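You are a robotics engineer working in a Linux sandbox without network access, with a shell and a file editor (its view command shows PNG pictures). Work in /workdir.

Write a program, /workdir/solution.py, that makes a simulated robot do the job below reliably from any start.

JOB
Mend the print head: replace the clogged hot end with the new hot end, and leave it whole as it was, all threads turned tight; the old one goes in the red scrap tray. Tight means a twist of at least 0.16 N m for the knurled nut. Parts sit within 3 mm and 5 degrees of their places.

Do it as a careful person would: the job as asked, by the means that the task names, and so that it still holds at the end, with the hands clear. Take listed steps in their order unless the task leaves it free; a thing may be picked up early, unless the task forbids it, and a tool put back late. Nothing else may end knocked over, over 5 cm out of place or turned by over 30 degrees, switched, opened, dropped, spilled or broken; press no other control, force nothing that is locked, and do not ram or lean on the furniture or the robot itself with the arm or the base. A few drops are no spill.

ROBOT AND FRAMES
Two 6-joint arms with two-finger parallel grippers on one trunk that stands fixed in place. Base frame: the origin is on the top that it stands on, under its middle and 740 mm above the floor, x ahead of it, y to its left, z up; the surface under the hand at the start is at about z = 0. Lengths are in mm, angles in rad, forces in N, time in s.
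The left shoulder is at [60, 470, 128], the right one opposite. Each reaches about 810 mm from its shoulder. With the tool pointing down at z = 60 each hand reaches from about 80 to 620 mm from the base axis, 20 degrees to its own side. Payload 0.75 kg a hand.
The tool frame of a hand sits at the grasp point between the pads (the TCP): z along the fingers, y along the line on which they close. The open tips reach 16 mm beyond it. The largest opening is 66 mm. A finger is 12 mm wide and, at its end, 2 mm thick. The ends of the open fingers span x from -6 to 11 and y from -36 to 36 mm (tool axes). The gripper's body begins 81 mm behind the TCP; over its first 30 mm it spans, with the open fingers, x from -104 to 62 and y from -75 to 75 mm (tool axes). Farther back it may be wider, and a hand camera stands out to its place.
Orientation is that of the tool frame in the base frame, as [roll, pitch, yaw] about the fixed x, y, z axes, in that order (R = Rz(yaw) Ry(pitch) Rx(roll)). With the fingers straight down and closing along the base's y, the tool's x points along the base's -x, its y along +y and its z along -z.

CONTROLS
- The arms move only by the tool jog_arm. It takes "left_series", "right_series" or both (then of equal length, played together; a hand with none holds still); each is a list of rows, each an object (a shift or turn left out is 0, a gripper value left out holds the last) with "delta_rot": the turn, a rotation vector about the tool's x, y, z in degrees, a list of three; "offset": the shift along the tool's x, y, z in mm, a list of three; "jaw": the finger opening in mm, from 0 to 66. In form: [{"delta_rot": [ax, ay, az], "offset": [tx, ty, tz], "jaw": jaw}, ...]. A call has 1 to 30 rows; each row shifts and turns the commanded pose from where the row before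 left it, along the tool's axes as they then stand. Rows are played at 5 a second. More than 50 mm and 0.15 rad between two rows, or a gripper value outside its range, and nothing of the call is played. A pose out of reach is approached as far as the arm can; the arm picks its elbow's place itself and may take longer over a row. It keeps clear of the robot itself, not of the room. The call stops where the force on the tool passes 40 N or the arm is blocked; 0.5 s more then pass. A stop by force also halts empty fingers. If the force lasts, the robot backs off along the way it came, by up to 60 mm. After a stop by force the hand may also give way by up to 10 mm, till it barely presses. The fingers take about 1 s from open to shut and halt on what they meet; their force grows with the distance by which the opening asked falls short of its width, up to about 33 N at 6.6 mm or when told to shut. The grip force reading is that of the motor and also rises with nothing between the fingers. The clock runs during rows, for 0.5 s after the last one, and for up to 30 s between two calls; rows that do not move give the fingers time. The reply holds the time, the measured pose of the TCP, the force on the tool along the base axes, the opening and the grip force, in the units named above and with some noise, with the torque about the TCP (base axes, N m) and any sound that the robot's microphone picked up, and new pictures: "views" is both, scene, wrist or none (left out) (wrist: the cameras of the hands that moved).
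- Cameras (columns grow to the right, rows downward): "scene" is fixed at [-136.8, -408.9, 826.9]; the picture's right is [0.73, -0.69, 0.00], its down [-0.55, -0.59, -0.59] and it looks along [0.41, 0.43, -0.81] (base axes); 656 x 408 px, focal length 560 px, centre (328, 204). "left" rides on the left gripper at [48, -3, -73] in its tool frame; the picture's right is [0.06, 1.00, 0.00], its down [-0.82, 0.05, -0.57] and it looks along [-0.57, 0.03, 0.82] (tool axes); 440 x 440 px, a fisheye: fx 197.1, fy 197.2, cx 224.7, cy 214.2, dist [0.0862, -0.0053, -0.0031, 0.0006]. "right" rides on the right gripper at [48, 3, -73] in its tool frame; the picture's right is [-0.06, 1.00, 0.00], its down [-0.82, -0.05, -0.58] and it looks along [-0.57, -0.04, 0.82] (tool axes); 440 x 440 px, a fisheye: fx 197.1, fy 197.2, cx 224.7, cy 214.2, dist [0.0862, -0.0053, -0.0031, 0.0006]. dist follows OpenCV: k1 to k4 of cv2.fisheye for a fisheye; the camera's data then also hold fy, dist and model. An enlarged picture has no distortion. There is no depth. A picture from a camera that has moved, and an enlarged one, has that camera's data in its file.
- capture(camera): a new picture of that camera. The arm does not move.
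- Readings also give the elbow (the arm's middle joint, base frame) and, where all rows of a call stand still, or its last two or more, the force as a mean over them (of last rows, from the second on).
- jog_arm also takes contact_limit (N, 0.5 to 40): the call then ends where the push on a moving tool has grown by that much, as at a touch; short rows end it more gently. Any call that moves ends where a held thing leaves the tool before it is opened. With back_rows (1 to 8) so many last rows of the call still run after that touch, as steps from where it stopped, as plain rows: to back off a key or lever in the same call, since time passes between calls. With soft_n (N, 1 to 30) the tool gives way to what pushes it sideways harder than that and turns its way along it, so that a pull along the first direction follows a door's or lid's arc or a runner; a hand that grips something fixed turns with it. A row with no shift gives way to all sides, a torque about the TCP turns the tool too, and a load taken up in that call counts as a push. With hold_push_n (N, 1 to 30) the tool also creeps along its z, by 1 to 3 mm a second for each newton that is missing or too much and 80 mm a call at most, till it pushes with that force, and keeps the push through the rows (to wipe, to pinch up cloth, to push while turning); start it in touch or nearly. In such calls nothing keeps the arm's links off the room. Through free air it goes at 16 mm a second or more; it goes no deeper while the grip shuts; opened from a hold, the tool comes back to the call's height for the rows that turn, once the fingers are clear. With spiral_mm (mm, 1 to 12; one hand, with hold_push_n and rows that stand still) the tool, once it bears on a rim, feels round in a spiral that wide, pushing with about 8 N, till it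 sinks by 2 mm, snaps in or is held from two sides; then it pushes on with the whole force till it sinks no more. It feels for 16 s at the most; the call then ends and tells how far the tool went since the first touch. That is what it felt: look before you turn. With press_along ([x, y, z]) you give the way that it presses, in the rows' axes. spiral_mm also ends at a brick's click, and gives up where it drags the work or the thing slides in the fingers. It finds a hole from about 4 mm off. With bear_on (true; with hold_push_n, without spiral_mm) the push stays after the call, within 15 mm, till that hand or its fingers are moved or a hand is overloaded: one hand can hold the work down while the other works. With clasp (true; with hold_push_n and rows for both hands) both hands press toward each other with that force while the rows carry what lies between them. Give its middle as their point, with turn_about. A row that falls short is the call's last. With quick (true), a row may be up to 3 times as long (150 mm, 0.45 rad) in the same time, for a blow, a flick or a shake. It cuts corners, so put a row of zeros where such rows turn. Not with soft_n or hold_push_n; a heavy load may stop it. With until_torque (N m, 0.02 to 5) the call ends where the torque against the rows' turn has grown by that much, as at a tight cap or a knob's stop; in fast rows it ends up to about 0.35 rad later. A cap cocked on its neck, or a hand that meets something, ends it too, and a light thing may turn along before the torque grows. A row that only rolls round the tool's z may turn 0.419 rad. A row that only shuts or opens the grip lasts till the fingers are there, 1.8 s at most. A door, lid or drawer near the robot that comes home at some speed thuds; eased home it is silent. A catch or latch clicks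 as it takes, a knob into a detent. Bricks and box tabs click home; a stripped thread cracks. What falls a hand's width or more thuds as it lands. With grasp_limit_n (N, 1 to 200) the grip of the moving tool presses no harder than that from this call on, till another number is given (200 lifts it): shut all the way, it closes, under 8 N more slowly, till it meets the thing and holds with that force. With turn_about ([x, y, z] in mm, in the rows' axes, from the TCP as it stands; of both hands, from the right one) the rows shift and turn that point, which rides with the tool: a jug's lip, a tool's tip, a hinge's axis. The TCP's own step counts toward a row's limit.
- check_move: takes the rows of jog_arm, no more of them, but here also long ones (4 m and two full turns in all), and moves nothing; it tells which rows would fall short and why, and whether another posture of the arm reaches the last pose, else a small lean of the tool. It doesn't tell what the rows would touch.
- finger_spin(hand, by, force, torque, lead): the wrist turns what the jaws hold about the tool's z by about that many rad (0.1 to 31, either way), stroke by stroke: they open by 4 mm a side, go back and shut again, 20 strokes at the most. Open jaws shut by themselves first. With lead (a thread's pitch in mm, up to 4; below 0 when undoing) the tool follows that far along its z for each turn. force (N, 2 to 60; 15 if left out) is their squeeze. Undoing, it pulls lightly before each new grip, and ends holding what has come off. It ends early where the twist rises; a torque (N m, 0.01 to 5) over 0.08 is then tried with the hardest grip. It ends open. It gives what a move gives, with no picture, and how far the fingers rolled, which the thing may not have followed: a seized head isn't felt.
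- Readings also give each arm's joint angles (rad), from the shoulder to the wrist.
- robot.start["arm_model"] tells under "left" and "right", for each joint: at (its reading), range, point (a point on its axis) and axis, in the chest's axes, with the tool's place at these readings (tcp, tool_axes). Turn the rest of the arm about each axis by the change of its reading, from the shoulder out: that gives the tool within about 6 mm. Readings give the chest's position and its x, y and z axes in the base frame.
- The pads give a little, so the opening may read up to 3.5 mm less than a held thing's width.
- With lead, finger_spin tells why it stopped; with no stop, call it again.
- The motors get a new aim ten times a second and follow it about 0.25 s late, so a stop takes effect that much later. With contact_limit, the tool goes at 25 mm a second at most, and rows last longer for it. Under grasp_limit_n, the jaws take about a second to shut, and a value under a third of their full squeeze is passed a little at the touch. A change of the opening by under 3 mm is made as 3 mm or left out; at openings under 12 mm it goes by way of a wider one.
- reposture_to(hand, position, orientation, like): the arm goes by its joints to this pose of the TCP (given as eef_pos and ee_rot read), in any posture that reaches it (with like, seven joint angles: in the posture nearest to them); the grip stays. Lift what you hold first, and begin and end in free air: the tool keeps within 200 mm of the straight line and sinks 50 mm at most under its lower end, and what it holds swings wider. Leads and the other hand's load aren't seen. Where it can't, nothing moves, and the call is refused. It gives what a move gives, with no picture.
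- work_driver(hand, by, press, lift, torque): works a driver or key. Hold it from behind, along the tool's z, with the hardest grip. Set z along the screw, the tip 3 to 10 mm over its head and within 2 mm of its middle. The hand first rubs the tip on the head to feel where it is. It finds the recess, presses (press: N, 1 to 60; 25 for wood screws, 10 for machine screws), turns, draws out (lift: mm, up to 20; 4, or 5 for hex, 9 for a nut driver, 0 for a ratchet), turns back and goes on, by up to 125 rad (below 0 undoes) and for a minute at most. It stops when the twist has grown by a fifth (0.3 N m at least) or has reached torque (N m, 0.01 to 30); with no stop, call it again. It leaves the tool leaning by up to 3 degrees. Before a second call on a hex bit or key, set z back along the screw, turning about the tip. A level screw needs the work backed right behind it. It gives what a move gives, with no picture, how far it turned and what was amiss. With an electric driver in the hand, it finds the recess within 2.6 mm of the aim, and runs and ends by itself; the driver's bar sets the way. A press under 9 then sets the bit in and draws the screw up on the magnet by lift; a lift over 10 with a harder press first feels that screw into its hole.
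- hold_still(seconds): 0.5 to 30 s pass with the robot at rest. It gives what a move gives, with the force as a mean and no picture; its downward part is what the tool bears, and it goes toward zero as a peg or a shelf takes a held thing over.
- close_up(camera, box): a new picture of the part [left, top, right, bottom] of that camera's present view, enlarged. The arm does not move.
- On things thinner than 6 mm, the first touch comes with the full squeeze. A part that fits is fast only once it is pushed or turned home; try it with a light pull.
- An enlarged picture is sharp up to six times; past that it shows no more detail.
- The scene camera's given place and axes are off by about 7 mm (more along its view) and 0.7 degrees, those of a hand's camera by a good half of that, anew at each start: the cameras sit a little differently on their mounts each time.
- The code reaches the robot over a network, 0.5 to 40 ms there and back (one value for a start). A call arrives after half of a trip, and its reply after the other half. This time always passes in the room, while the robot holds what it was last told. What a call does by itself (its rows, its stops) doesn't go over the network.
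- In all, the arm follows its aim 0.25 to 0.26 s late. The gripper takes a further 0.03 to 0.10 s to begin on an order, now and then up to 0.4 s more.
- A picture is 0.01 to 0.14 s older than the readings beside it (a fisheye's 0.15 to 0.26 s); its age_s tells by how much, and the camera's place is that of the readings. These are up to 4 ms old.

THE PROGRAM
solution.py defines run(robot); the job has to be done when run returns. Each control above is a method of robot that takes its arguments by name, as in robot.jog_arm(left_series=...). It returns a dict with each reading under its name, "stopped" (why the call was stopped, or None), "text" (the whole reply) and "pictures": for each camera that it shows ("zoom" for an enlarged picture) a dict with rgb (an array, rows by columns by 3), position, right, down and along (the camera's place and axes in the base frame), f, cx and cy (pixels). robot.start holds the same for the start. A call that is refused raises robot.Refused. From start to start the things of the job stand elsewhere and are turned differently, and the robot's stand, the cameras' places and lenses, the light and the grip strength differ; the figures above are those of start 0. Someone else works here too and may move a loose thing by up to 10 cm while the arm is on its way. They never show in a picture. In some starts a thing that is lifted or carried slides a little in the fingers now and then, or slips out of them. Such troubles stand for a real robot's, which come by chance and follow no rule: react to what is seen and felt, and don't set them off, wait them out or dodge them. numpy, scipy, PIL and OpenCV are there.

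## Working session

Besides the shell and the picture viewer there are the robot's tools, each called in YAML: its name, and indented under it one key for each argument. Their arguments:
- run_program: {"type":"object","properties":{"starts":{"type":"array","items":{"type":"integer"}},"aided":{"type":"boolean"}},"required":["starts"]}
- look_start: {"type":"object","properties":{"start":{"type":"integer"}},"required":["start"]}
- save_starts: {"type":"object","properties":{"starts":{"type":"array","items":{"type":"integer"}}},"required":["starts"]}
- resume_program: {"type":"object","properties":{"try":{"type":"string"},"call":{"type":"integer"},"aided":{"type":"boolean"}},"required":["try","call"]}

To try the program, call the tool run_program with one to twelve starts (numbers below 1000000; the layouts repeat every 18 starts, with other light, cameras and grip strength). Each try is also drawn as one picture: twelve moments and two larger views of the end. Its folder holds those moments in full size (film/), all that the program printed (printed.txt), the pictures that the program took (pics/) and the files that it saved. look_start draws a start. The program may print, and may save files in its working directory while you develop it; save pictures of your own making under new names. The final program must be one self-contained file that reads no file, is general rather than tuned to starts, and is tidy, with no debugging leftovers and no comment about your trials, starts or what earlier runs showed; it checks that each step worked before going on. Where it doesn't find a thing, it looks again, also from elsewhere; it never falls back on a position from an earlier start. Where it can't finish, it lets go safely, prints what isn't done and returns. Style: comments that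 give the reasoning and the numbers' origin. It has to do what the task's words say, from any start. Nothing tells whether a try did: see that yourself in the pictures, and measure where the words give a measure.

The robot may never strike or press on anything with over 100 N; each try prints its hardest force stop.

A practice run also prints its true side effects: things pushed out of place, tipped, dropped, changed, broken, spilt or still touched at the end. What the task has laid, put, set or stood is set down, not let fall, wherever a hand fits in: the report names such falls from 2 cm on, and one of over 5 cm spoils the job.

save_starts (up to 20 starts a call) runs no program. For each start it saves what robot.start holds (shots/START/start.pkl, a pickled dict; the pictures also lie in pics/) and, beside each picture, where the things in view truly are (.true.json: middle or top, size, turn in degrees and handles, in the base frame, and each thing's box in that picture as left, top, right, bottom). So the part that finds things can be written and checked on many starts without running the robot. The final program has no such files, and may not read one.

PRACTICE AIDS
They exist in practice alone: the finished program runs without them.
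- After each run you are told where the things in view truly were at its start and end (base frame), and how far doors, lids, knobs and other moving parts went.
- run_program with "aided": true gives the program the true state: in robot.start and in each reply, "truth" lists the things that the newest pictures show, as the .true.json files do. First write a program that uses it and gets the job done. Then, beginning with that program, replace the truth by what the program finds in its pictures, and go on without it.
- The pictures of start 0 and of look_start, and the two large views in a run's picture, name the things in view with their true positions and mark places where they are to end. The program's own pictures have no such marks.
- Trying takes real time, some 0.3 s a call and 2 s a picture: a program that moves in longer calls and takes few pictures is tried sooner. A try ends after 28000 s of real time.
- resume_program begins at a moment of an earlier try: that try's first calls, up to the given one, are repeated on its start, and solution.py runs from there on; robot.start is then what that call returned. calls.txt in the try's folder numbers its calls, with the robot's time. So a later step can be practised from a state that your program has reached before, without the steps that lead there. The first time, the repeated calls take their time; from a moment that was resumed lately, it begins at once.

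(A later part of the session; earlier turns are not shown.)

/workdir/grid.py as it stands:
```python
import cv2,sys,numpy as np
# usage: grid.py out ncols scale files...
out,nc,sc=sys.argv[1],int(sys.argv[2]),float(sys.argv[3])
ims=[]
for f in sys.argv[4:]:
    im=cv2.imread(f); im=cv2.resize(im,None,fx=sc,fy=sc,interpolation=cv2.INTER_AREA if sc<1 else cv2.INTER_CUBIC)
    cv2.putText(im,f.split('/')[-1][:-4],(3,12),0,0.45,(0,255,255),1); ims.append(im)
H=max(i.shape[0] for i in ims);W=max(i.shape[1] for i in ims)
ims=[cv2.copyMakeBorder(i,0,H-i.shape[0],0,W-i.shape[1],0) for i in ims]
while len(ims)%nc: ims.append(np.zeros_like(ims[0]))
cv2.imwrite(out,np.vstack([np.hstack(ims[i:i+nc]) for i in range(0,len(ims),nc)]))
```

run_program:
  starts: [0,3,5,7]
  aided: true

```text
start 0: the program ran to its end; ended at 29 s after 22 calls; force stops 0; side effects: none; picture: runs/005_start0/film.png
truly, at the start (base frame, mm): new hot end middle [278.0, 55.0, 12.0], turned 71.0 degrees; extruder middle [198.0, -40.0, 94.0], turned -90.0 degrees; knurled nut middle [191.0, -12.0, 116.0], turned -90.0 degrees; knurled nut middle [191.0, -68.0, 116.0], turned -90.0 degrees; scrap top [206.0, -215.0, 4.0], turned -87.0 degrees; print head leaflet middle [499.0, -132.0, 133.0], turned -99.0 degrees; red scrap tray middle [206.0, -215.0, 16.0], turned -87.0 degrees; spacer middle [322.0, 217.0, 6.0], turned -101.0 degrees; spacer middle [253.0, 218.0, 6.0], turned -99.0 degrees; crank middle [388.0, 209.0, 16.0], turned -82.0 degrees; planet gear middle [184.0, 221.0, 11.0], turned -72.0 degrees; planet gear middle [252.0, 286.0, 11.0], turned -77.0 degrees; spacer middle [321.0, 284.0, 6.0], turned -92.0 degrees; thumb nut middle [387.0, 280.0, 8.0],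 turned -90.0 degrees; planet gear middle [189.0, 287.0, 11.0], turned -115.0 degrees; brass bush middle [253.0, 350.0, 11.0], turned -109.0 degrees
truly, at the end (base frame, mm): new hot end middle [278.0, 55.0, 12.0], turned 71.0 degrees; extruder middle [198.0, -40.0, 94.0], turned -90.0 degrees; knurled nut middle [191.0, -12.0, 116.0], turned -90.0 degrees; knurled nut middle [191.0, -68.0, 116.0], turned -90.0 degrees; scrap top [206.0, -215.0, 4.0], turned -87.0 degrees; red scrap tray middle [206.0, -215.0, 16.0], turned -87.0 degrees; brass bush middle [254.0, 411.0, 11.0], turned -76.0 degrees; sun gear middle [315.0, 415.0, 24.0], turned -72.0 degrees; brass bush middle [253.0, 350.0, 11.0], turned -109.0 degrees; brass bush middle [187.0, 350.0, 11.0], turned -109.0 degrees; large bearing middle [185.0, 415.0, 4.0], turned -97.0 degrees; thumb nut middle [316.0, 350.0, 8.0], turned -90.0 degrees; planet gear middle [184.0, 221.0, 11.0], turned -72.0 degrees; spacer middle [253.0, 218.0, 6.0], turned -99.0 degrees; planet gear middle [252.0, 286.0, 11.0], turned -77.0 degrees; thumb nut middle [380.0, 412.0, 8.0], turned -90.0 degrees

start 3: the program ran to its end; ended at 29 s after 22 calls; force stops 0; side effects: none; picture: runs/005_start3/film.png
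truly, at the start (base frame, mm): new hot end middle [286.0, 130.0, 12.0], turned 145.0 degrees; extruder middle [248.0, -40.0, 94.0], turned -90.0 degrees; knurled nut middle [241.0, -12.0, 116.0], turned -90.0 degrees; knurled nut middle [241.0, -68.0, 116.0], turned -90.0 degrees; scrap top [256.0, -215.0, 4.0], turned -87.0 degrees; print head leaflet middle [460.0, -51.0, 133.0], turned -92.0 degrees; red scrap tray middle [256.0, -215.0, 16.0], turned -87.0 degrees; spacer middle [303.0, 218.0, 6.0], turned -99.0 degrees; planet gear middle [234.0, 221.0, 11.0], turned -72.0 degrees; spacer middle [372.0, 217.0, 6.0], turned -101.0 degrees; crank middle [438.0, 209.0, 16.0], turned -82.0 degrees; planet gear middle [302.0, 286.0, 11.0], turned -77.0 degrees; planet gear middle [239.0, 287.0, 11.0], turned -115.0 degrees; spacer middle [371.0, 284.0, 6.0], turned -92.0 degrees; thumb nut middle [437.0, 280.0, 8.0], turned -90.0 degrees; brass bush middle [303.0, 350.0, 11.0], turned -109.0 degrees
truly, at the end (base frame, mm): new hot end middle [286.0, 130.0, 12.0], turned 145.0 degrees; extruder middle [248.0, -40.0, 94.0], turned -90.0 degrees; knurled nut middle [241.0, -12.0, 116.0], turned -90.0 degrees; knurled nut middle [241.0, -68.0, 116.0], turned -90.0 degrees; scrap top [256.0, -215.0, 4.0], turned -87.0 degrees; print head leaflet middle [460.0, -51.0, 133.0], turned -92.0 degrees; red scrap tray middle [256.0, -215.0, 16.0], turned -87.0 degrees; brass bush middle [237.0, 350.0, 11.0], turned -109.0 degrees; brass bush middle [304.0, 411.0, 11.0], turned -76.0 degrees; large bearing middle [235.0, 415.0, 4.0], turned -97.0 degrees; brass bush middle [303.0, 350.0, 11.0], turned -109.0 degrees; sun gear middle [365.0, 415.0, 24.0], turned -72.0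 degrees; planet gear middle [239.0, 287.0, 11.0], turned -115.0 degrees; planet gear middle [234.0, 221.0, 11.0], turned -72.0 degrees; planet gear middle [302.0, 286.0, 11.0], turned -77.0 degrees; thumb nut middle [366.0, 350.0, 8.0], turned -90.0 degrees

start 5: the program ran to its end; ended at 27 s after 22 calls; force stops 0; side effects: none; picture: runs/005_start5/film.png
truly, at the start (base frame, mm): new hot end middle [299.0, 89.0, 12.0], turned -92.0 degrees; extruder middle [198.0, -90.0, 94.0], turned -90.0 degrees; knurled nut middle [191.0, -62.0, 116.0], turned -90.0 degrees; knurled nut middle [191.0, -118.0, 116.0], turned -90.0 degrees; scrap top [206.0, -265.0, 4.0], turned -87.0 degrees; gearbox base middle [249.0, 490.0, 32.0], turned -90.0 degrees; sun gear middle [315.0, 365.0, 24.0], turned -72.0 degrees; brass bush middle [254.0, 361.0, 11.0], turned -76.0 degrees; red scrap tray middle [206.0, -265.0, 16.0], turned -87.0 degrees; thumb nut middle [380.0, 362.0, 8.0], turned -90.0 degrees; print head leaflet middle [487.0, -152.0, 133.0], turned -92.0 degrees; large bearing middle [185.0, 365.0, 4.0], turned -97.0 degrees; thumb nut middle [316.0, 300.0, 8.0], turned -90.0 degrees; brass bush middle [253.0, 300.0, 11.0], turned -109.0 degrees; gearbox leaflet middle [575.0, 490.0, 133.0], turned -90.0 degrees; large bearing middle [388.0, 300.0, 4.0], turned -83.0 degrees
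truly, at the end (base frame, mm): new hot end middle [299.0, 89.0, 12.0], turned -92.0 degrees; extruder middle [198.0, -90.0, 94.0], turned -90.0 degrees; knurled nut middle [191.0, -62.0, 116.0], turned -90.0 degrees; knurled nut middle [191.0, -118.0, 116.0], turned -90.0 degrees; scrap top [206.0, -265.0, 4.0], turned -87.0 degrees; red scrap tray middle [206.0, -265.0, 16.0], turned -87.0 degrees; brass bush middle [254.0, 361.0, 11.0], turned -76.0 degrees; sun gear middle [315.0, 365.0, 24.0], turned -72.0 degrees; large bearing middle [185.0, 365.0, 4.0], turned -97.0 degrees; print head leaflet middle [487.0, -152.0, 133.0], turned -92.0 degrees; brass bush middle [253.0, 300.0, 11.0], turned -109.0 degrees; gearbox base middle [249.0, 490.0, 32.0], turned -90.0 degrees; brass bush middle [187.0, 300.0, 11.0], turned -109.0 degrees; planet gear middle [184.0, 171.0, 11.0], turned -72.0 degrees; thumb nut middle [316.0, 300.0, 8.0], turned -90.0 degrees; spacer middle [253.0, 168.0, 6.0], turned -99.0 degrees

start 7: the program ran to its end; ended at 28 s after 22 calls; force stops 0; side effects: none; picture: runs/005_start7/film.png
truly, at the start (base frame, mm): new hot end middle [137.0, 69.0, 12.0], turned 72.0 degrees; extruder middle [248.0, -90.0, 94.0], turned -90.0 degrees; knurled nut middle [241.0, -62.0, 116.0], turned -90.0 degrees; knurled nut middle [241.0, -118.0, 116.0], turned -90.0 degrees; scrap top [256.0, -265.0, 4.0], turned -87.0 degrees; sun gear middle [365.0, 365.0, 24.0], turned -72.0 degrees; gearbox base middle [299.0, 490.0, 32.0], turned -90.0 degrees; thumb nut middle [431.0, 362.0, 8.0], turned -90.0 degrees; gearbox leaflet middle [625.0, 490.0, 133.0], turned -90.0 degrees; brass bush middle [305.0, 361.0, 11.0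], turned -76.0 degrees; red scrap tray middle [256.0, -265.0, 16.0], turned -87.0 degrees; thumb nut middle [366.0, 300.0, 8.0], turned -90.0 degrees; large bearing middle [438.0, 300.0, 4.0], turned -83.0 degrees; brass bush middle [303.0, 300.0, 11.0], turned -109.0 degrees; large bearing middle [235.0, 365.0, 4.0], turned -97.0 degrees; top bridge middle [436.0, 680.0, 4.0], turned -70.0 degrees
truly, at the end (base frame, mm): new hot end middle [137.0, 69.0, 12.0], turned 72.0 degrees; extruder middle [248.0, -90.0, 94.0], turned -90.0 degrees; knurled nut middle [241.0, -62.0, 116.0], turned -90.0 degrees; knurled nut middle [241.0, -118.0, 116.0], turned -90.0 degrees; scrap top [256.0, -265.0, 4.0], turned -87.0 degrees; red scrap tray middle [256.0, -265.0, 16.0], turned -87.0 degrees; brass bush middle [305.0, 361.0, 11.0], turned -76.0 degrees; large bearing middle [235.0, 365.0, 4.0], turned -97.0 degrees; planet gear middle [234.0, 171.0, 11.0], turned -73.0 degrees; gearbox base middle [299.0, 490.0, 32.0], turned -90.0 degrees; sun gear middle [365.0, 365.0, 24.0], turned -72.0 degrees; brass bush middle [237.0, 300.0, 11.0], turned -109.0 degrees; spacer middle [303.0, 167.0, 6.0], turned -99.0 degrees; brass bush middle [303.0, 300.0, 11.0], turned -109.0 degrees; print head leaflet middle [551.0, -117.0, 133.0], turned -73.0 degrees; thumb nut middle [366.0, 300.0, 8.0], turned -90.0 degrees
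```

```bash
cd /workdir; python3 grid.py v/a.png 3 1 $(ls runs/005_start0/pics/*zoom.png)
```

```text
(no output)
```

View /workdir/v/a.png

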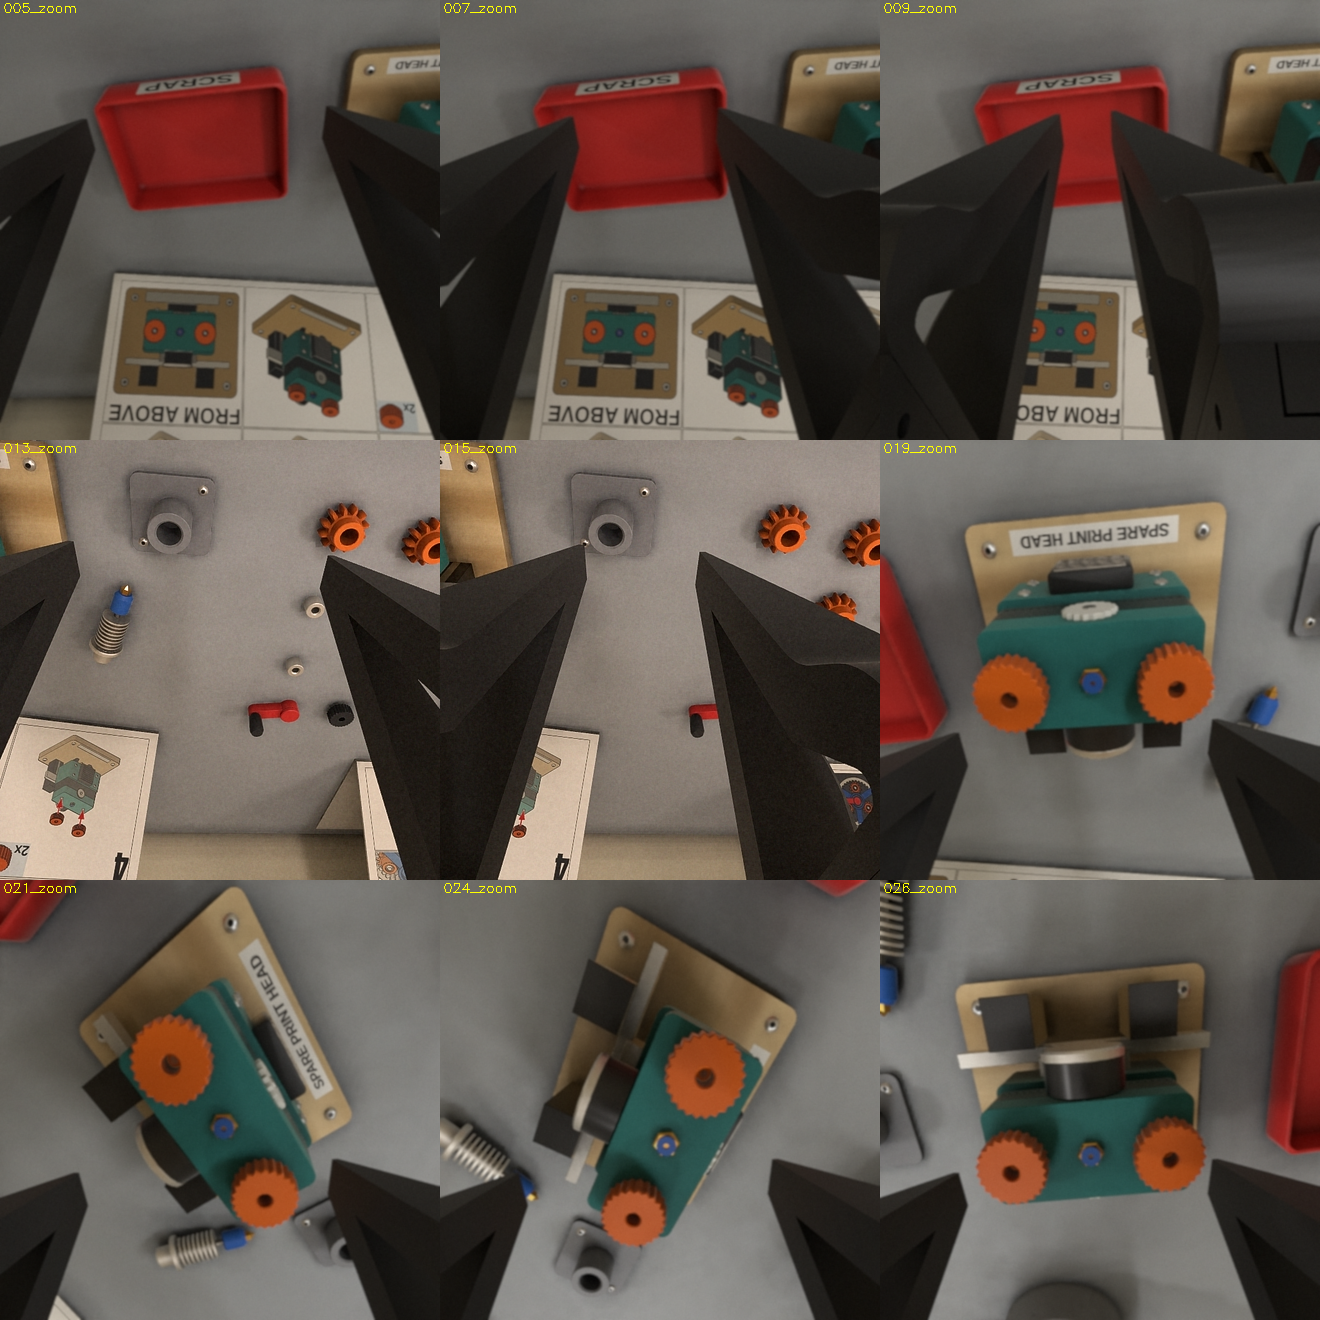

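```bash
cd /workdir; mkdir -p src; cat > src/a_geom.py <<'E'
import cv2
import numpy as np
from scipy import ndimage
from scipy.spatial.transform import Rotation

# ---------------------------------------------------------------------------
# Frames. A pose is a 4 x 4 matrix in millimetres; angles in code are degrees
# unless a name says otherwise.
# ---------------------------------------------------------------------------


def pose(rot=None, at=(0, 0, 0)):
    t = np.eye(4)
    if rot is not None:
        t[:3, :3] = rot
    t[:3, 3] = at
    return t


def shift(x=0.0, y=0.0, z=0.0):
    return pose(at=(x, y, z))


def turn(axis, degrees):
    return pose(Rotation.from_euler(axis, degrees, degrees=True).as_matrix())


def inv(t):
    return pose(t[:3, :3].T, -t[:3, :3].T @ t[:3, 3])


def apply(t, points):
    return np.asarray(points, float) @ t[:3, :3].T + t[:3, 3]


def twist(six):
    """The pose for a shift (mm) followed by a rotation vector (rad)."""
    return pose(Rotation.from_rotvec(six[3:]).as_matrix(), six[:3])


def untwist(t):
    return np.r_[t[:3, 3], Rotation.from_matrix(t[:3, :3]).as_rotvec()]


def gap(a, b):
    """Shift and rotation vector, along the outer axes, that take pose a to b."""
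    return np.r_[b[:3, 3] - a[:3, 3], Rotation.from_matrix(b[:3, :3] @ a[:3, :3].T).as_rotvec()]


def moved(t, six):
    """The inverse of gap: pose t shifted and turned along the outer axes."""
    return pose(Rotation.from_rotvec(six[3:]).as_matrix() @ t[:3, :3], t[:3, 3] + six[:3])


def unit(v):
    return v / np.linalg.norm(v, axis=-1, keepdims=True)


def heading(v):
    return np.degrees(np.arctan2(v[1], v[0]))


def wrap(degrees):
    return (degrees + 180.0) % 360.0 - 180.0


def angle_between(a, b):
    return np.degrees(np.arccos(np.clip(unit(a) @ unit(b), -1, 1)))


def spread(mm, degrees):
    """Standard deviations of a pose: three shifts and three turns."""
    return np.r_[np.broadcast_to(mm, 3), np.radians(np.broadcast_to(degrees, 3))]


class Solid:
    """A convex solid of one material, lofted between two like polygons."""

    def __init__(self, stuff, foot, top, traced=True):
        self.stuff, self.traced = stuff, traced
        foot, top = np.array(foot, float), np.array(top, float)
        n = len(foot)
        self.corners = np.vstack([foot, top])
        self.middle = self.corners.mean(0)
        this, after = np.arange(n), (np.arange(n) + 1) % n
        cap = np.cross(foot[n // 3] - foot[0], foot[2 * n // 3 + (n == 4)] - foot[0])
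        normals = unit(np.vstack([np.cross(foot[after] - foot, top - foot), cap, cap]))
        on_face = np.vstack([foot, foot[0], top[0]])
        self.normals = normals * np.sign(np.sum(normals * (on_face - self.middle), 1))[:, None]
        self.offsets = np.sum(self.normals * on_face, 1)
        # Each edge: its two corners and the two faces that meet in it.
        self.edges = np.vstack([np.c_[this, after, this, np.full(n, n)],
                                np.c_[this + n, after + n, this, np.full(n, n + 1)],
                                np.c_[after, after + n, this, after]])

    def depth(self, eye, rays):
        """How far along each ray the solid begins; infinite for a miss."""
        slope = rays @ self.normals.T
        with np.errstate(divide="ignore", invalid="ignore"):
            reach = (self.offsets - self.normals @ eye) / slope
        enter = np.where(slope < 0, reach, -np.inf).max(1)
        leave = np.where(slope >= 0, reach, np.inf).min(1)
        return np.where((enter < leave) & (enter > 0), enter, np.inf)

    def outline(self, eye):
        """Corner pairs of the edges that bound the solid as seen from eye."""
        seen = self.normals @ eye > self.offsets
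        return self.edges[seen[self.edges[:, 2]] != seen[self.edges[:, 3]], :2]


def block(stuff, xs, ys, zs, corner=0.0, traced=True):
    """A box whose upright edges are rounded with the radius corner."""
    plan = []
    for k, (x, y) in enumerate([(xs[1] - corner, ys[1] - corner), (xs[0] + corner, ys[1] - corner),
                                (xs[0] + corner, ys[0] + corner), (xs[1] - corner, ys[0] + corner)]):
        for a in np.radians(90 * k + np.linspace(0, 90, 4 if corner else 1)):
            plan.append((x + corner * np.cos(a), y + corner * np.sin(a)))
    return Solid(stuff, *[[(x, y, z) for x, y in plan] for z in zs], traced)


def rod(stuff, radius, zs, place=np.eye(4), traced=True):
    """A cylinder along the z of place; two radii make it a cone."""
    a = np.linspace(0, 2 * np.pi, 24, endpoint=False)
    rings = [apply(place, np.c_[r * np.cos(a), r * np.sin(a), np.full(24, z)])
             for r, z in zip(np.broadcast_to(radius, 2), zs)]
    return Solid(stuff, *rings, traced)

E
cat > src/c_vision.py <<'E'

# ---------------------------------------------------------------------------
# Seeing: a part's pose is found by laying its model's outline on the picture.
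# ---------------------------------------------------------------------------


def tone(rgb):
    """Brightness, red-green and yellow-blue of colours, as logarithms: a step
    between two materials then stays the same under any exposure or cast. The
    12 grey levels that are added keep the grain of black things small."""
    r, g, b = np.moveaxis(np.log(np.asarray(rgb, np.float32) + 12), -1, 0)
    return np.stack([0.5 * (r + g + b) / 3, r - g, (r + g) / 2 - b], -1)


class View:
    """One picture, with the means to go between its pixels and camera rays."""

    def __init__(self, picture):
        self.rgb = np.ascontiguousarray(picture["rgb"])
        self.size = np.array(self.rgb.shape[1::-1])
        self.focal = np.array([picture["f"], picture.get("fy", picture["f"])])
        self.centre = np.array([picture["cx"], picture["cy"]]) - PIXEL_MIDDLE
        self.dist = picture["dist"] if picture.get("model") == "fisheye" else None
        axes = np.array([picture["right"], picture["down"], picture["along"]], float).T
        self.told = pose(Rotation.from_matrix(axes).as_matrix(), picture["position"])
        self.smooth = cv2.GaussianBlur(self.rgb.astype(np.float32), (0, 0), 0.8)
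        self.tones = tone(self.smooth)

    def bend(self, angle):
        return angle * np.polyval([*self.dist[::-1], 1.0], angle ** 2)

    def pixels(self, points):
        points = np.asarray(points, float)
        flat, deep = points[..., :2], points[..., 2:]
        if self.dist is None:
            return flat / np.maximum(deep, 1e-3) * self.focal + self.centre
        off = np.linalg.norm(flat, axis=-1, keepdims=True) + 1e-9
        return flat / off * self.bend(np.minimum(np.arctan2(off, deep), 1.6)) * self.focal + self.centre

    def rays(self, pixels):
        flat = (np.asarray(pixels, float) - self.centre) / self.focal
        off = np.linalg.norm(flat, axis=-1, keepdims=True) + 1e-9
        if self.dist is None:
            angle = np.arctan(off)
        else:
            table = np.linspace(0, 1.6, 400)
            angle = np.interp(off, self.bend(table), table)
        return np.concatenate([flat / off * np.sin(angle), np.cos(angle)], -1)

    def holds(self, pixels, margin=0):
        inside = np.all((pixels >= margin) & (pixels <= self.size - 1 - margin), -1)
        if self.dist is not None:
            inside &= np.linalg.norm(pixels - self.centre, axis=-1) < FISHEYE_RADIUS - margin
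        return inside

    def read(self, image, pixels):
        flat = np.float32(pixels).reshape(-1, pixels.shape[-2], 2)
        values = cv2.remap(image, flat, None, cv2.INTER_LINEAR, borderMode=cv2.BORDER_REPLICATE)
        return values.reshape(pixels.shape[:-1] + image.shape[2:])


def first_hit(bodies, rays):
    """Material and distance of what each camera ray meets first. A body is a
    list of solids with its pose in the camera; a ray that misses sees the table."""
    stuff = np.full(len(rays), "table", object)
    nearest = np.full(len(rays), np.inf)
    for solids, place in bodies:
        eye, local = inv(place)[:3, 3], rays @ place[:3, :3]
        for solid in solids:
            depth = solid.depth(eye, local)
            stuff[depth < nearest] = solid.stuff
            nearest = np.minimum(nearest, depth)
    return stuff, nearest


class Outline:
    """Points on the visible edges of a body, some five pixels apart, each with
    the step in tone that the two materials meeting there should make."""

    def __init__(self, view, solids, place, others):
        eye = inv(place)[:3, 3]
        points, along, middles, stuff, weight = [], [], [], [], []
        for solid in (s for s in solids if s.traced):
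            ends = solid.corners[solid.outline(eye)]
            length = np.linalg.norm(np.diff(view.pixels(apply(place, ends)), axis=1)[:, 0], axis=1)
            for (a, b), steps in zip(ends, np.clip(length / 5, 1e-3, 60)):
                count = max(1, round(steps))
                points.append(a + np.outer((np.arange(count) + 0.5) / count, b - a))
                along += [unit(b - a)] * count
                middles += [solid.middle] * count
                stuff += [solid.stuff] * count
                weight += [steps / count] * count
        points, stuff = np.vstack(points), np.array(stuff, object)
        seen = apply(place, points)
        pixels = view.pixels(seen)
        tangent = view.pixels(apply(place, points + 0.1 * np.array(along))) - pixels
        normals = unit(tangent[:, ::-1] * [1, -1] + 1e-12)
        inward = view.pixels(apply(place, 0.99 * points + 0.01 * np.array(middles))) - pixels
        normals *= -np.sign(np.sum(normals * inward, 1))[:, None]
        bodies = [(solids, place)] + list(others)
        inner, inner_depth = first_hit(bodies, view.rays(pixels - 2.0 * normals))
        outer, outer_depth = first_hit(bodies, view.rays(pixels + 2.5 * normals))
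        distance = np.linalg.norm(seen, axis=1)
        step = tone([COLOUR[s] for s in inner]) - tone([COLOUR[s] for s in outer])
        # 6 mm: an edge is hidden by what lies that much nearer than itself.
        keep = ((inner == stuff) & (outer != "finger") & view.holds(pixels, 5) & (seen[:, 2] > 10)
                & (np.minimum(inner_depth, outer_depth) > distance - 6)
                & (np.linalg.norm(step, axis=1) > 0.15))
        self.points, self.normals, self.step = points[keep], normals[keep], step[keep]
        self.weight, self.stuff = np.array(weight)[keep], stuff[keep]

    def likeness(self, view, pixels):
        """From 0 to 1: how well the picture shows each point's step at the
        pixels (points x candidates x 2). Shade and gloss change a step's size
        far more than its direction, so mostly the direction counts."""
        across = 2.0 * self.normals[:, None]
        step = view.read(view.tones, pixels - across) - view.read(view.tones, pixels + across)
        wanted = np.linalg.norm(self.step, axis=1)[:, None]
        part = np.einsum("nkc,nc->nk", step, self.step) / wanted
        cosine = np.maximum(part, 0) / (np.linalg.norm(step, axis=2) + 0.02)
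        return np.tanh(np.maximum(part, 0) / (0.5 * wanted)) * cosine ** 2 * view.holds(pixels, 3)

    def match(self, view, place, reach):
        """The pixel of each point's edge within reach pixels, and its likeness."""
        pixels = view.pixels(apply(place, self.points))
        steps = np.arange(-reach, reach + 0.1, 0.5)
        like = self.likeness(view, pixels[:, None] + steps[:, None] * self.normals[:, None])
        best = np.argmax(like * (1 - 0.3 * (steps / reach) ** 2), 1)
        rough = pixels + steps[best, None] * self.normals
        # The edge lies where the colour is half way between its two sides.
        fine = np.arange(-3.5, 3.6, 0.5)
        colours = view.read(view.smooth, rough[:, None] + fine[:, None] * self.normals[:, None]) ** LENS_GAMMA
        change = unit(colours[:, :3].mean(1) - colours[:, -3:].mean(1) + 1e-6)
        slope = np.maximum(np.einsum("nkc,nc->nk", colours[:, :-2] - colours[:, 2:], change), 0) ** 2 + 1e-9
        centre = slope @ fine[1:-1] / slope.sum(1)
        return rough + centre[:, None] * self.normals, like[np.arange(len(best)), best]


class Fit:
    """A body's pose in the camera, the share of its outline that the picture
    bears out, the count of such edge points and what they tell (an inverse
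    covariance, in the body's axes)."""

    def __init__(self, place, share=0.0, count=0, known=np.zeros((6, 6))):
        self.place, self.share, self.count, self.known = place, share, count, known


def slide(view, solids, place, others, reach):
    """Moves a body across the line of sight to where its outline fits best."""
    outline = Outline(view, solids, place, others)
    if len(outline.points) < 8:
        return place
    pixels = view.pixels(apply(place, outline.points))
    span = np.arange(-reach, reach + 1, 3.0)
    shifts = np.stack(np.meshgrid(span, span), -1).reshape(-1, 2)
    score = outline.weight @ outline.likeness(view, pixels[:, None] + shifts)
    middle = apply(place, outline.points).mean(0)
    goal = view.rays(view.pixels(middle) + shifts[np.argmax(score)]) * np.linalg.norm(middle)
    return shift(*(goal - middle)) @ place


def fit(view, solids, guess, doubt, others=(), search=0, reaches=(12, 8, 5, 3, 3)):
    """Fits a body's pose in the camera, starting from a guess that is good to
    doubt (see spread; in the body's axes). others may hide or border it."""
    place = slide(view, solids, guess, others, search) if search else guess
    result = Fit(guess)
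    for reach in reaches:
        outline = Outline(view, solids, place, others)
        if len(outline.points) < 8:
            return Fit(guess)
        target, like = outline.match(view, place, reach)
        trust = outline.weight * like * (like > 0.25)

        def miss(t):
            return np.sum((view.pixels(apply(t, outline.points)) - target) * outline.normals, 1)

        for _ in range(4):
            error = miss(place)
            slopes = np.stack([(miss(place @ twist(1e-4 * e)) - error) / 1e-4 for e in np.eye(6)], 1)
            # Neighbouring points err alike, so each counts as good to 1 pixel only.
            weight = trust / (1 + (error / (0.25 * reach)) ** 2)
            known = slopes.T @ (weight[:, None] * slopes)
            strayed = untwist(inv(guess) @ place)
            place = place @ twist(-np.linalg.solve(known + np.diag(doubt ** -2.0),
                                                   slopes.T @ (weight * error) + strayed / doubt ** 2))
        good = (like > 0.25) & (np.abs(miss(place)) < 1.5)
        result = Fit(place, outline.weight[good].sum() / outline.weight.sum(), outline.weight[good].sum(), known)
    return result

E
cat > dev.py <<'E'
import pickle,glob,sys,time,json
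exec(open('/workdir/src/a_geom.py').read())
import os
if os.path.exists('/workdir/src/b_models.py'): exec(open('/workdir/src/b_models.py').read())
exec(open('/workdir/src/c_vision.py').read())
np.set_printoptions(precision=2,suppress=True,linewidth=200)
def deg6(v): return np.r_[v[:3],np.degrees(v[3:])]
def overlay(view,bodies,others=(),sc=1,reach=3):
    im=cv2.resize(view.rgb,None,fx=sc,fy=sc,interpolation=cv2.INTER_CUBIC)[...,::-1].copy()
    for k,(s,p) in enumerate(bodies):
        o=Outline(view,s,p,list(others)+[b for j,b in enumerate(bodies) if j!=k])
        if len(o.points)==0: continue
        t,l=o.match(view,p,reach); px=view.pixels(apply(p,o.points))
        e=np.abs(np.sum((px-t)*o.normals,1))
        for u,ll,ee in zip(px,l,e):
            cv2.circle(im,tuple(np.round(((u+.5)*sc-.5)*16).astype(int)),12,(0,255,0) if ll>.25 and ee<1.5 else (255,0,255),-1,cv2.LINE_AA,4)
    return im
def tile(ims,nc,out='/workdir/v/a.png'):
    H=max(i.shape[0] for i in ims);W=max(i.shape[1] for i in ims)
    ims=[cv2.copyMakeBorder(i,0,H-i.shape[0],0,W-i.shape[1],0) for i in ims]
    while len(ims)%nc: ims.append(np.zeros_like(ims[0]))
    cv2.imwrite(out,np.vstack([np.hstack(ims[i:i+nc]) for i in range(0,len(ims),nc)]))
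def readpose(r,side): return pose(Rotation.from_euler('xyz',r[side+'_ee_rot']).as_matrix(),r[side+'_eef_pos'])
E
cat > t1.py <<'E'
exec(open('dev.py').read())
PIXEL_MIDDLE=0.5
# told mount per start, colours
for s in range(0,18,3):
    d=pickle.load(open(f'shots/{s}/start.pkl','rb'))
    for side in('left','right'):
        p=d['pictures'][side]; v=View(p); m=inv(readpose(d,side))@v.told
        print(s,side,deg6(untwist(m)),p['f'],p['fy'],p['cx'],p['cy'],p['dist'].tolist())
for s,k in((1,2),(14,2)):
    T,o=pickle.load(open(f'runs/004_start{s}/out.pkl','rb')); im=o[k]['pictures']['zoom']['rgb']
    pts=dict(table=(220,30),wood=(115,140),teal=(215,220),tealf=(135,160),orange=(130,285),black=(215,155),finger=(20,300),red=(10,200),label=(250,85),wheel=(200,187),blue=(215,256)) if s==1 else dict(table=(220,30),wood=(130,180),teal=(215,255),orange=(145,312),black=(215,195),finger=(20,330),red=(50,200))
    print({n:im[y-2:y+3,x-2:x+3].reshape(-1,3).mean(0).round().tolist() for n,(x,y) in pts.items()})
cams=pickle.load(open('cams0.pkl','rb'))
def hit(k,uv,ax,val):
    p,R,o=cams[k]; d=R@np.array([(uv[0]-p['cx'])/p['f'],(uv[1]-p['cy'])/p['f'],1]); return o+d*(val-o[ax])/d[ax]
print('plate',[hit(5,u,2,12) for u in ((324,150),(112,130),(200,84))])
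print('ext top',[hit(5,u,2,109) for u in ((284,260),(180,260),(230,182))])
print('post top',[hit(6,u,2,76) for u in ((127,117),(176,113),(131,169),(181,165))])
print('rail top',[hit(6,u,2,64) for u in ((102,172),(105,184),(350,160))])
print('fan',[hit(4,u,0,-29) for u in ((179,128),(248,123),(177,146),(252,140))])
print('carriage',[hit(0,u,1,39) for u in ((266,189),(266,262),(340,296),(340,222),(268,152),(335,185),(268,110))])
print('motor',[hit(5,u,2,94) for u in ((140,280),(152,245),(152,318))])
E
python3 t1.py
```

```text
0 left [ 48.16  -3.51 -71.86 -28.15 -26.44  83.61] 197.1 197.2 224.7 214.2 [0.0862, -0.0053, -0.0031, 0.0006]
0 right [ 47.26   3.48 -73.59 -26.93 -28.54  90.19] 197.1 197.2 224.7 214.2 [0.0862, -0.0053, -0.0031, 0.0006]
3 left [ 47.77  -3.5  -72.26 -28.12 -26.48  83.65] 197.1 197.2 224.7 214.2 [0.0862, -0.0053, -0.0031, 0.0006]
3 right [ 47.27   3.16 -73.58 -26.91 -28.58  90.14] 197.1 197.2 224.7 214.2 [0.0862, -0.0053, -0.0031, 0.0006]
6 left [ 47.8   -3.12 -72.51 -28.22 -26.45  83.82] 197.1 197.2 224.7 214.2 [0.0862, -0.0053, -0.0031, 0.0006]
6 right [ 47.78   3.26 -73.56 -27.09 -28.5   90.41] 197.1 197.2 224.7 214.2 [0.0862, -0.0053, -0.0031, 0.0006]
9 left [ 47.36  -3.4  -72.13 -28.06 -26.42  83.51] 197.1 197.2 224.7 214.2 [0.0862, -0.0053, -0.0031, 0.0006]
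9 right [ 47.78   3.71 -73.68 -26.86 -28.51  90.1 ] 197.1 197.2 224.7 214.2 [0.0862, -0.0053, -0.0031, 0.0006]
12 left [ 48.07  -3.29 -72.09 -28.02 -26.48  83.5 ] 197.1 197.2 224.7 214.2 [0.0862, -0.0053, -0.0031, 0.0006]
12 right [ 47.02   2.74 -73.49 -26.83 -28.6   90.17] 197.1 197.2 224.7 214.2 [0.0862, -0.0053, -0.0031, 0.0006]
15 left [ 47.04  -2.56 -71.2  -28.11 -26.43  83.62] 197.1 197.2 224.7 214.2 [0.0862, -0.0053, -0.0031, 0.0006]
15 right [ 48.26   2.42 -73.26 -26.88 -28.52  90.26] 197.1 197.2 224.7 214.2 [0.0862, -0.0053, -0.0031, 0.0006]
{'table': [152.0, 146.0, 140.0], 'wood': [157.0, 122.0, 79.0], 'teal': [41.0, 90.0, 81.0], 'tealf': [99.0, 104.0, 83.0], 'orange': [211.0, 91.0, 26.0], 'black': [33.0, 33.0, 29.0], 'finger': [42.0, 36.0, 33.0], 'red': [166.0, 41.0, 35.0], 'label': [218.0, 205.0, 189.0], 'wheel': [182.0, 171.0, 157.0], 'blue': [45.0, 70.0, 117.0]}
{'table': [100.0, 103.0, 114.0], 'wood': [69.0, 54.0, 39.0], 'teal': [22.0, 58.0, 60.0], 'orange': [124.0, 55.0, 17.0], 'black': [22.0, 22.0, 26.0], 'finger': [33.0, 32.0, 37.0], 'red': [81.0, 21.0, 19.0]}
plate [array([-46.27, -28.75,  12.  ]), array([ 61.51, -45.19,  12.  ]), array([ 14.48, -62.62,  12.  ])]
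ext top [array([-18.71, -14.28, 109.  ]), array([ 18.02, -16.12, 109.  ]), array([ -1.33, -42.36, 109.  ])]
post top [array([54.97, 37.72, 76.  ]), array([54.72, 18.4 , 76.  ]), array([35.49, 39.89, 76.  ]), array([35.24, 18.99, 76.  ])]
rail top [array([33.05, 55.2 , 64.  ]), array([27.81, 55.03, 64.  ]), array([ 28.44, -54.62,  64.  ])]
fan [array([-29.  , -17.91,  38.16]), array([-29.  ,  15.39,  38.42]), array([-29.  , -16.37,  68.74]), array([-29.  ,  15.71,  67.89])]
carriage [array([17.85, 39.  , 73.82]), array([19.45, 39.  , 35.24]), array([-24.34,  39.  ,  42.57]), array([-24.95,  39.  ,  80.22]), array([15.86, 39.  , 93.33]), array([-22.45,  39.  ,  96.96]), array([ 15.01,  39.  , 114.25])]
motor [array([38.19, -1.12, 94.  ]), array([ 30.83, -16.02,  94.  ]), array([36.19, 17.4 , 94.  ])]
```

```bash
cd /workdir; cat > t2.py <<'E'
exec(open('dev.py').read())
from scipy.optimize import least_squares
PIXEL_MIDDLE=0.5; FISHEYE_RADIUS=228; LENS_GAMMA=1.0
COLOUR=dict(table=(140,140,140),wood=(165,135,95),teal=(35,95,90),orange=(200,90,28),black=(35,35,35),finger=(38,38,38),red=(160,40,40),metal=(185,185,185),blue=(45,75,140),label=(205,205,205),grey=(110,110,112))
AX=turn('y',90)
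P0=dict(px0=-46,px1=61.5,py=64,pz=12,cx0=-21,cx1=21,cy=40,cz0=38,cz1=76,ex0=-18,ex1=18,ey=39,ez0=90,ez1=109,nr=12.3,nz0=112,fx=-29,fy=16,fz0=40,fz1=72,qx0=34,qx1=54,qy0=20,qy1=40,qz=76,rx0=27,rx1=34,ry=55,rz0=50,rz1=64,mr=15,mz=94,mx=35,mx0=31,lx0=-41,lx1=-29,ly=40,wr=9,wz=96.4,pc=6,cc=4,ec=4)
def model(P):
    g=type('g',(),P)
    S=[block('wood',(g.px0,g.px1),(-g.py,g.py),(0,g.pz),g.pc),block('label',(g.lx0,g.lx1),(-g.ly,g.ly),(g.pz-1,g.pz+.2)),
       block('teal',(g.cx0,g.cx1),(-g.cy,g.cy),(g.cz0,g.cz1),g.cc),block('black',(g.fx,g.cx0),(-g.fy,g.fy),(g.fz0,g.fz1)),
       block('black',(g.qx0,g.qx1),(g.qy0,g.qy1),(g.pz,g.qz)),block('black',(g.qx0,g.qx1),(-g.qy1,-g.qy0),(g.pz,g.qz)),
       block('metal',(g.rx0,g.rx1),(-g.ry,g.ry),(g.rz0,g.rz1)),
       block('black',(g.ex0,g.ex1),(-g.ey,g.ey),(g.cz1,g.ez0),g.ec),block('teal',(g.ex0,g.ex1),(-g.ey,g.ey),(g.ez0,g.ez1),g.ec),
       rod('black',g.mr,(g.ex1,g.mx0),shift(z=g.mz)@AX),rod('metal',g.mr,(g.mx0,g.mx),shift(z=g.mz)@AX),rod('metal',g.wr,(-21,g.ex0),shift(z=g.wz)@AX),
       rod('orange',g.nr,(g.nz0,124),shift(y=28)),rod('orange',g.nr,(g.nz0,124),shift(y=-28))]
    return S
def fingers(w):
    return [Solid('finger',[(-6,s*w/2,16),(6,s*w/2,16),(6,s*(w/2+2),16),(-6,s*(w/2+2),16)],[(-12,s*w/2,-40),(20,s*w/2,-40),(20,s*(w/2+28),-40),(-12,s*(w/2+28),-40)]) for s in(1,-1)]
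V=[]
for s in (1,14,11):
    T,o=pickle.load(open(f'runs/004_start{s}/out.pkl','rb')); c=np.array(T['extruder']['centre'])*[1,1,0]-[7,0,0]
    for k,r in enumerate(o):
        if k==1 or (s==1 and k==0): continue
        v=View(r['pictures']['zoom']); V.append([v,inv(v.told)@shift(*c),k>=2,(s,k)])
for s in (0,3,5,7):
    T,o=pickle.load(open(f'runs/005_start{s}/out.pkl','rb')); c=np.array(T['extruder']['centre'])*[1,1,0]-[7,0,0]
    for k,(r0,r) in enumerate(o):
        if k<5: continue
        v=View(r['pictures']['zoom']); V.append([v,inv(v.told)@shift(*c),True,(s,k)])
MOUNT=pose(Rotation.from_rotvec(np.radians([-26.93,-28.54,90.2])).as_matrix(),(47.6,3.2,-73.5))
oth=lambda wr:[(fingers(66),inv(MOUNT))] if wr else []
P=dict(P0); names=list(P)
if __name__=='__main__':
  for it in range(4):
    S=model(P); rows=[]; H=np.eye(len(names))/3**2; b=np.array([(P[n]-P0[n]) for n in names])/3**2
    dS=[model({**P,n:P[n]+0.01}) for n in names]
    for e in V:
        v,pl,wr,tag=e
        t0=time.time(); f=fit(v,S,pl,spread(15,4 if wr else 1),oth(wr),search=45 if it==0 else 0); e[1]=pl=f.place
        if it in(0,3): print(tag,'%.2f %d'%(f.share,f.count),'%.2fs'%(time.time()-t0),end=' | ')
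        if f.share<0.4: continue
        o=Outline(v,S,pl,oth(wr)); tg,like=o.match(v,pl,6 if it<2 else 3)
        # barycentric position on nearest edge
        E=[(si,a,bb) for si,s in enumerate(S) for a,bb in s.outline(inv(pl)[:3,3])]
        A=np.array([S[si].corners[a] for si,a,bb in E]);B=np.array([S[si].corners[bb] for si,a,bb in E])
        t=np.einsum('nek,ek->ne',o.points[:,None]-A,B-A)/np.sum((B-A)**2,1); t=np.clip(t,0,1)
        dd=np.linalg.norm(o.points[:,None]-A-t[...,None]*(B-A),axis=2); j=dd.argmin(1); t=t[np.arange(len(j)),j][:,None]
        def pts(SS):
            A=np.array([SS[si].corners[a] for si,a,bb in E]);B=np.array([SS[si].corners[bb] for si,a,bb in E]); return A[j]*(1-t)+B[j]*t
        miss=lambda X,p:np.sum((v.pixels(apply(p,X))-tg)*o.normals,1)
        e0=miss(o.points,pl); w=o.weight*like*(like>.25)/(1+(e0/(2 if it<2 else 0.8))**2)
        Jp=np.stack([(miss(pts(d),pl)-e0)/0.01 for d in dS],1); Jc=np.stack([(miss(o.points,pl@twist(1e-4*x))-e0)/1e-4 for x in np.eye(6)],1)
        Hcc=Jc.T@(w[:,None]*Jc); Hpc=Jp.T@(w[:,None]*Jc); K=Hpc@np.linalg.inv(Hcc)
        H+=Jp.T@(w[:,None]*Jp)-K@Hpc.T; b+=Jp.T@(w*e0)-K@(Jc.T@(w*e0))
    for n in('ez1',):
        i=names.index(n); H[i,i]+=1e4; b[i]+=1e4*(P[n]-P0[n])
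    d=-np.linalg.solve(H,b)
    for n,x in zip(names,d): P[n]+=x
    print()
  sd=np.sqrt(np.diag(np.linalg.inv(H)))
  print({n:'%.1f(%.1f)'%(P[n],s) for n,s in zip(names,sd)})
  pickle.dump((P,[(e[1],e[3]) for e in V]),open('fit1.pkl','wb'))
  S=model(P)
  tile([overlay(V[i][0],[(S,V[i][1])],oth(V[i][2]),sc=1.5 if V[i][2] else 1) for i in(0,2,3,7)],2)
E
time python3 t2.py
```

```text
(1, 2) 0.53 236 0.15s | (1, 3) 0.41 212 0.15s | (1, 4) 0.48 172 0.13s | (14, 0) 0.50 309 0.15s | (14, 2) 0.62 251 0.13s | (14, 3) 0.48 233 0.15s | (14, 4) 0.46 168 0.12s | (11, 0) 0.52 318 0.14s | (11, 2) 0.56 253 0.13s | (11, 3) 0.44 226 0.13s | (11, 4) 0.42 171 0.12s | (0, 5) 0.62 271 0.13s | (0, 6) 0.49 208 0.14s | (0, 7) 0.59 236 0.12s | (0, 8) 0.60 243 0.13s | (3, 5) 0.57 238 0.13s | (3, 6) 0.45 208 0.13s | (3, 7) 0.55 219 0.14s | (3, 8) 0.51 225 0.15s | (5, 5) 0.46 208 0.13s | (5, 6) 0.51 232 0.14s | (5, 7) 0.60 208 0.12s | (5, 8) 0.54 228 0.14s | (7, 5) 0.57 249 0.14s | (7, 6) 0.46 206 0.13s | (7, 7) 0.56 194 0.12s | (7, 8) 0.58 246 0.14s | 


(1, 2) 0.97 435 0.08s | (1, 3) 0.94 481 0.08s | (1, 4) 0.86 312 0.08s | (14, 0) 0.92 560 0.09s | (14, 2) 0.93 390 0.08s | (14, 3) 0.94 454 0.08s | (14, 4) 0.82 303 0.08s | (11, 0) 0.96 576 0.09s | (11, 2) 0.97 443 0.09s | (11, 3) 0.93 474 0.09s | (11, 4) 0.86 342 0.07s | (0, 5) 0.95 417 0.08s | (0, 6) 0.97 423 0.08s | (0, 7) 0.94 363 0.08s | (0, 8) 0.92 375 0.07s | (3, 5) 0.97 416 0.08s | (3, 6) 0.99 458 0.08s | (3, 7) 0.94 380 0.09s | (3, 8) 0.93 415 0.09s | (5, 5) 0.97 447 0.09s | (5, 6) 0.97 448 0.08s | (5, 7) 0.94 325 0.08s | (5, 8) 0.90 386 0.08s | (7, 5) 0.96 420 0.08s | (7, 6) 0.98 428 0.08s | (7, 7) 0.94 329 0.08s | (7, 8) 0.91 393 0.08s | 
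{'px0': '-45.1(0.1)', 'px1': '62.0(0.1)', 'py': '65.1(0.1)', 'pz': '12.4(0.1)', 'cx0': '-22.1(0.1)', 'cx1': '21.9(0.1)', 'cy': '39.0(0.1)', 'cz0': '38.3(0.1)', 'cz1': '76.6(0.1)', 'ex0': '-19.1(0.0)', 'ex1': '19.1(0.0)', 'ey': '39.1(0.0)', 'ez0': '94.6(0.1)', 'ez1': '109.0(0.0)', 'nr': '12.1(0.0)', 'nz0': '114.0(0.1)', 'fx': '-29.8(0.1)', 'fy': '16.4(0.1)', 'fz0': '40.5(0.2)', 'fz1': '74.6(0.2)', 'qx0': '34.1(0.1)', 'qx1': '54.1(0.1)', 'qy0': '20.1(0.0)', 'qy1': '40.0(0.0)', 'qz': '70.1(0.1)', 'rx0': '28.1(0.1)', 'rx1': '34.0(0.1)', 'ry': '56.0(0.1)', 'rz0': '48.2(0.2)', 'rz1': '62.4(0.2)', 'mr': '15.4(0.1)', 'mz': '93.0(0.1)', 'mx': '35.2(0.1)', 'mx0': '31.7(0.0)', 'lx0': '-41.6(0.1)', 'lx1': '-30.6(0.1)', 'ly': '42.1(0.1)', 'wr': '9.6(0.1)', 'wz': '96.2(0.1)', 'pc': '5.8(0.1)', 'cc': '3.9(0.2)', 'ec': '4.0(0.1)'}
real	0m15.121s
user	0m15.954s
sys	0m0.502s
```

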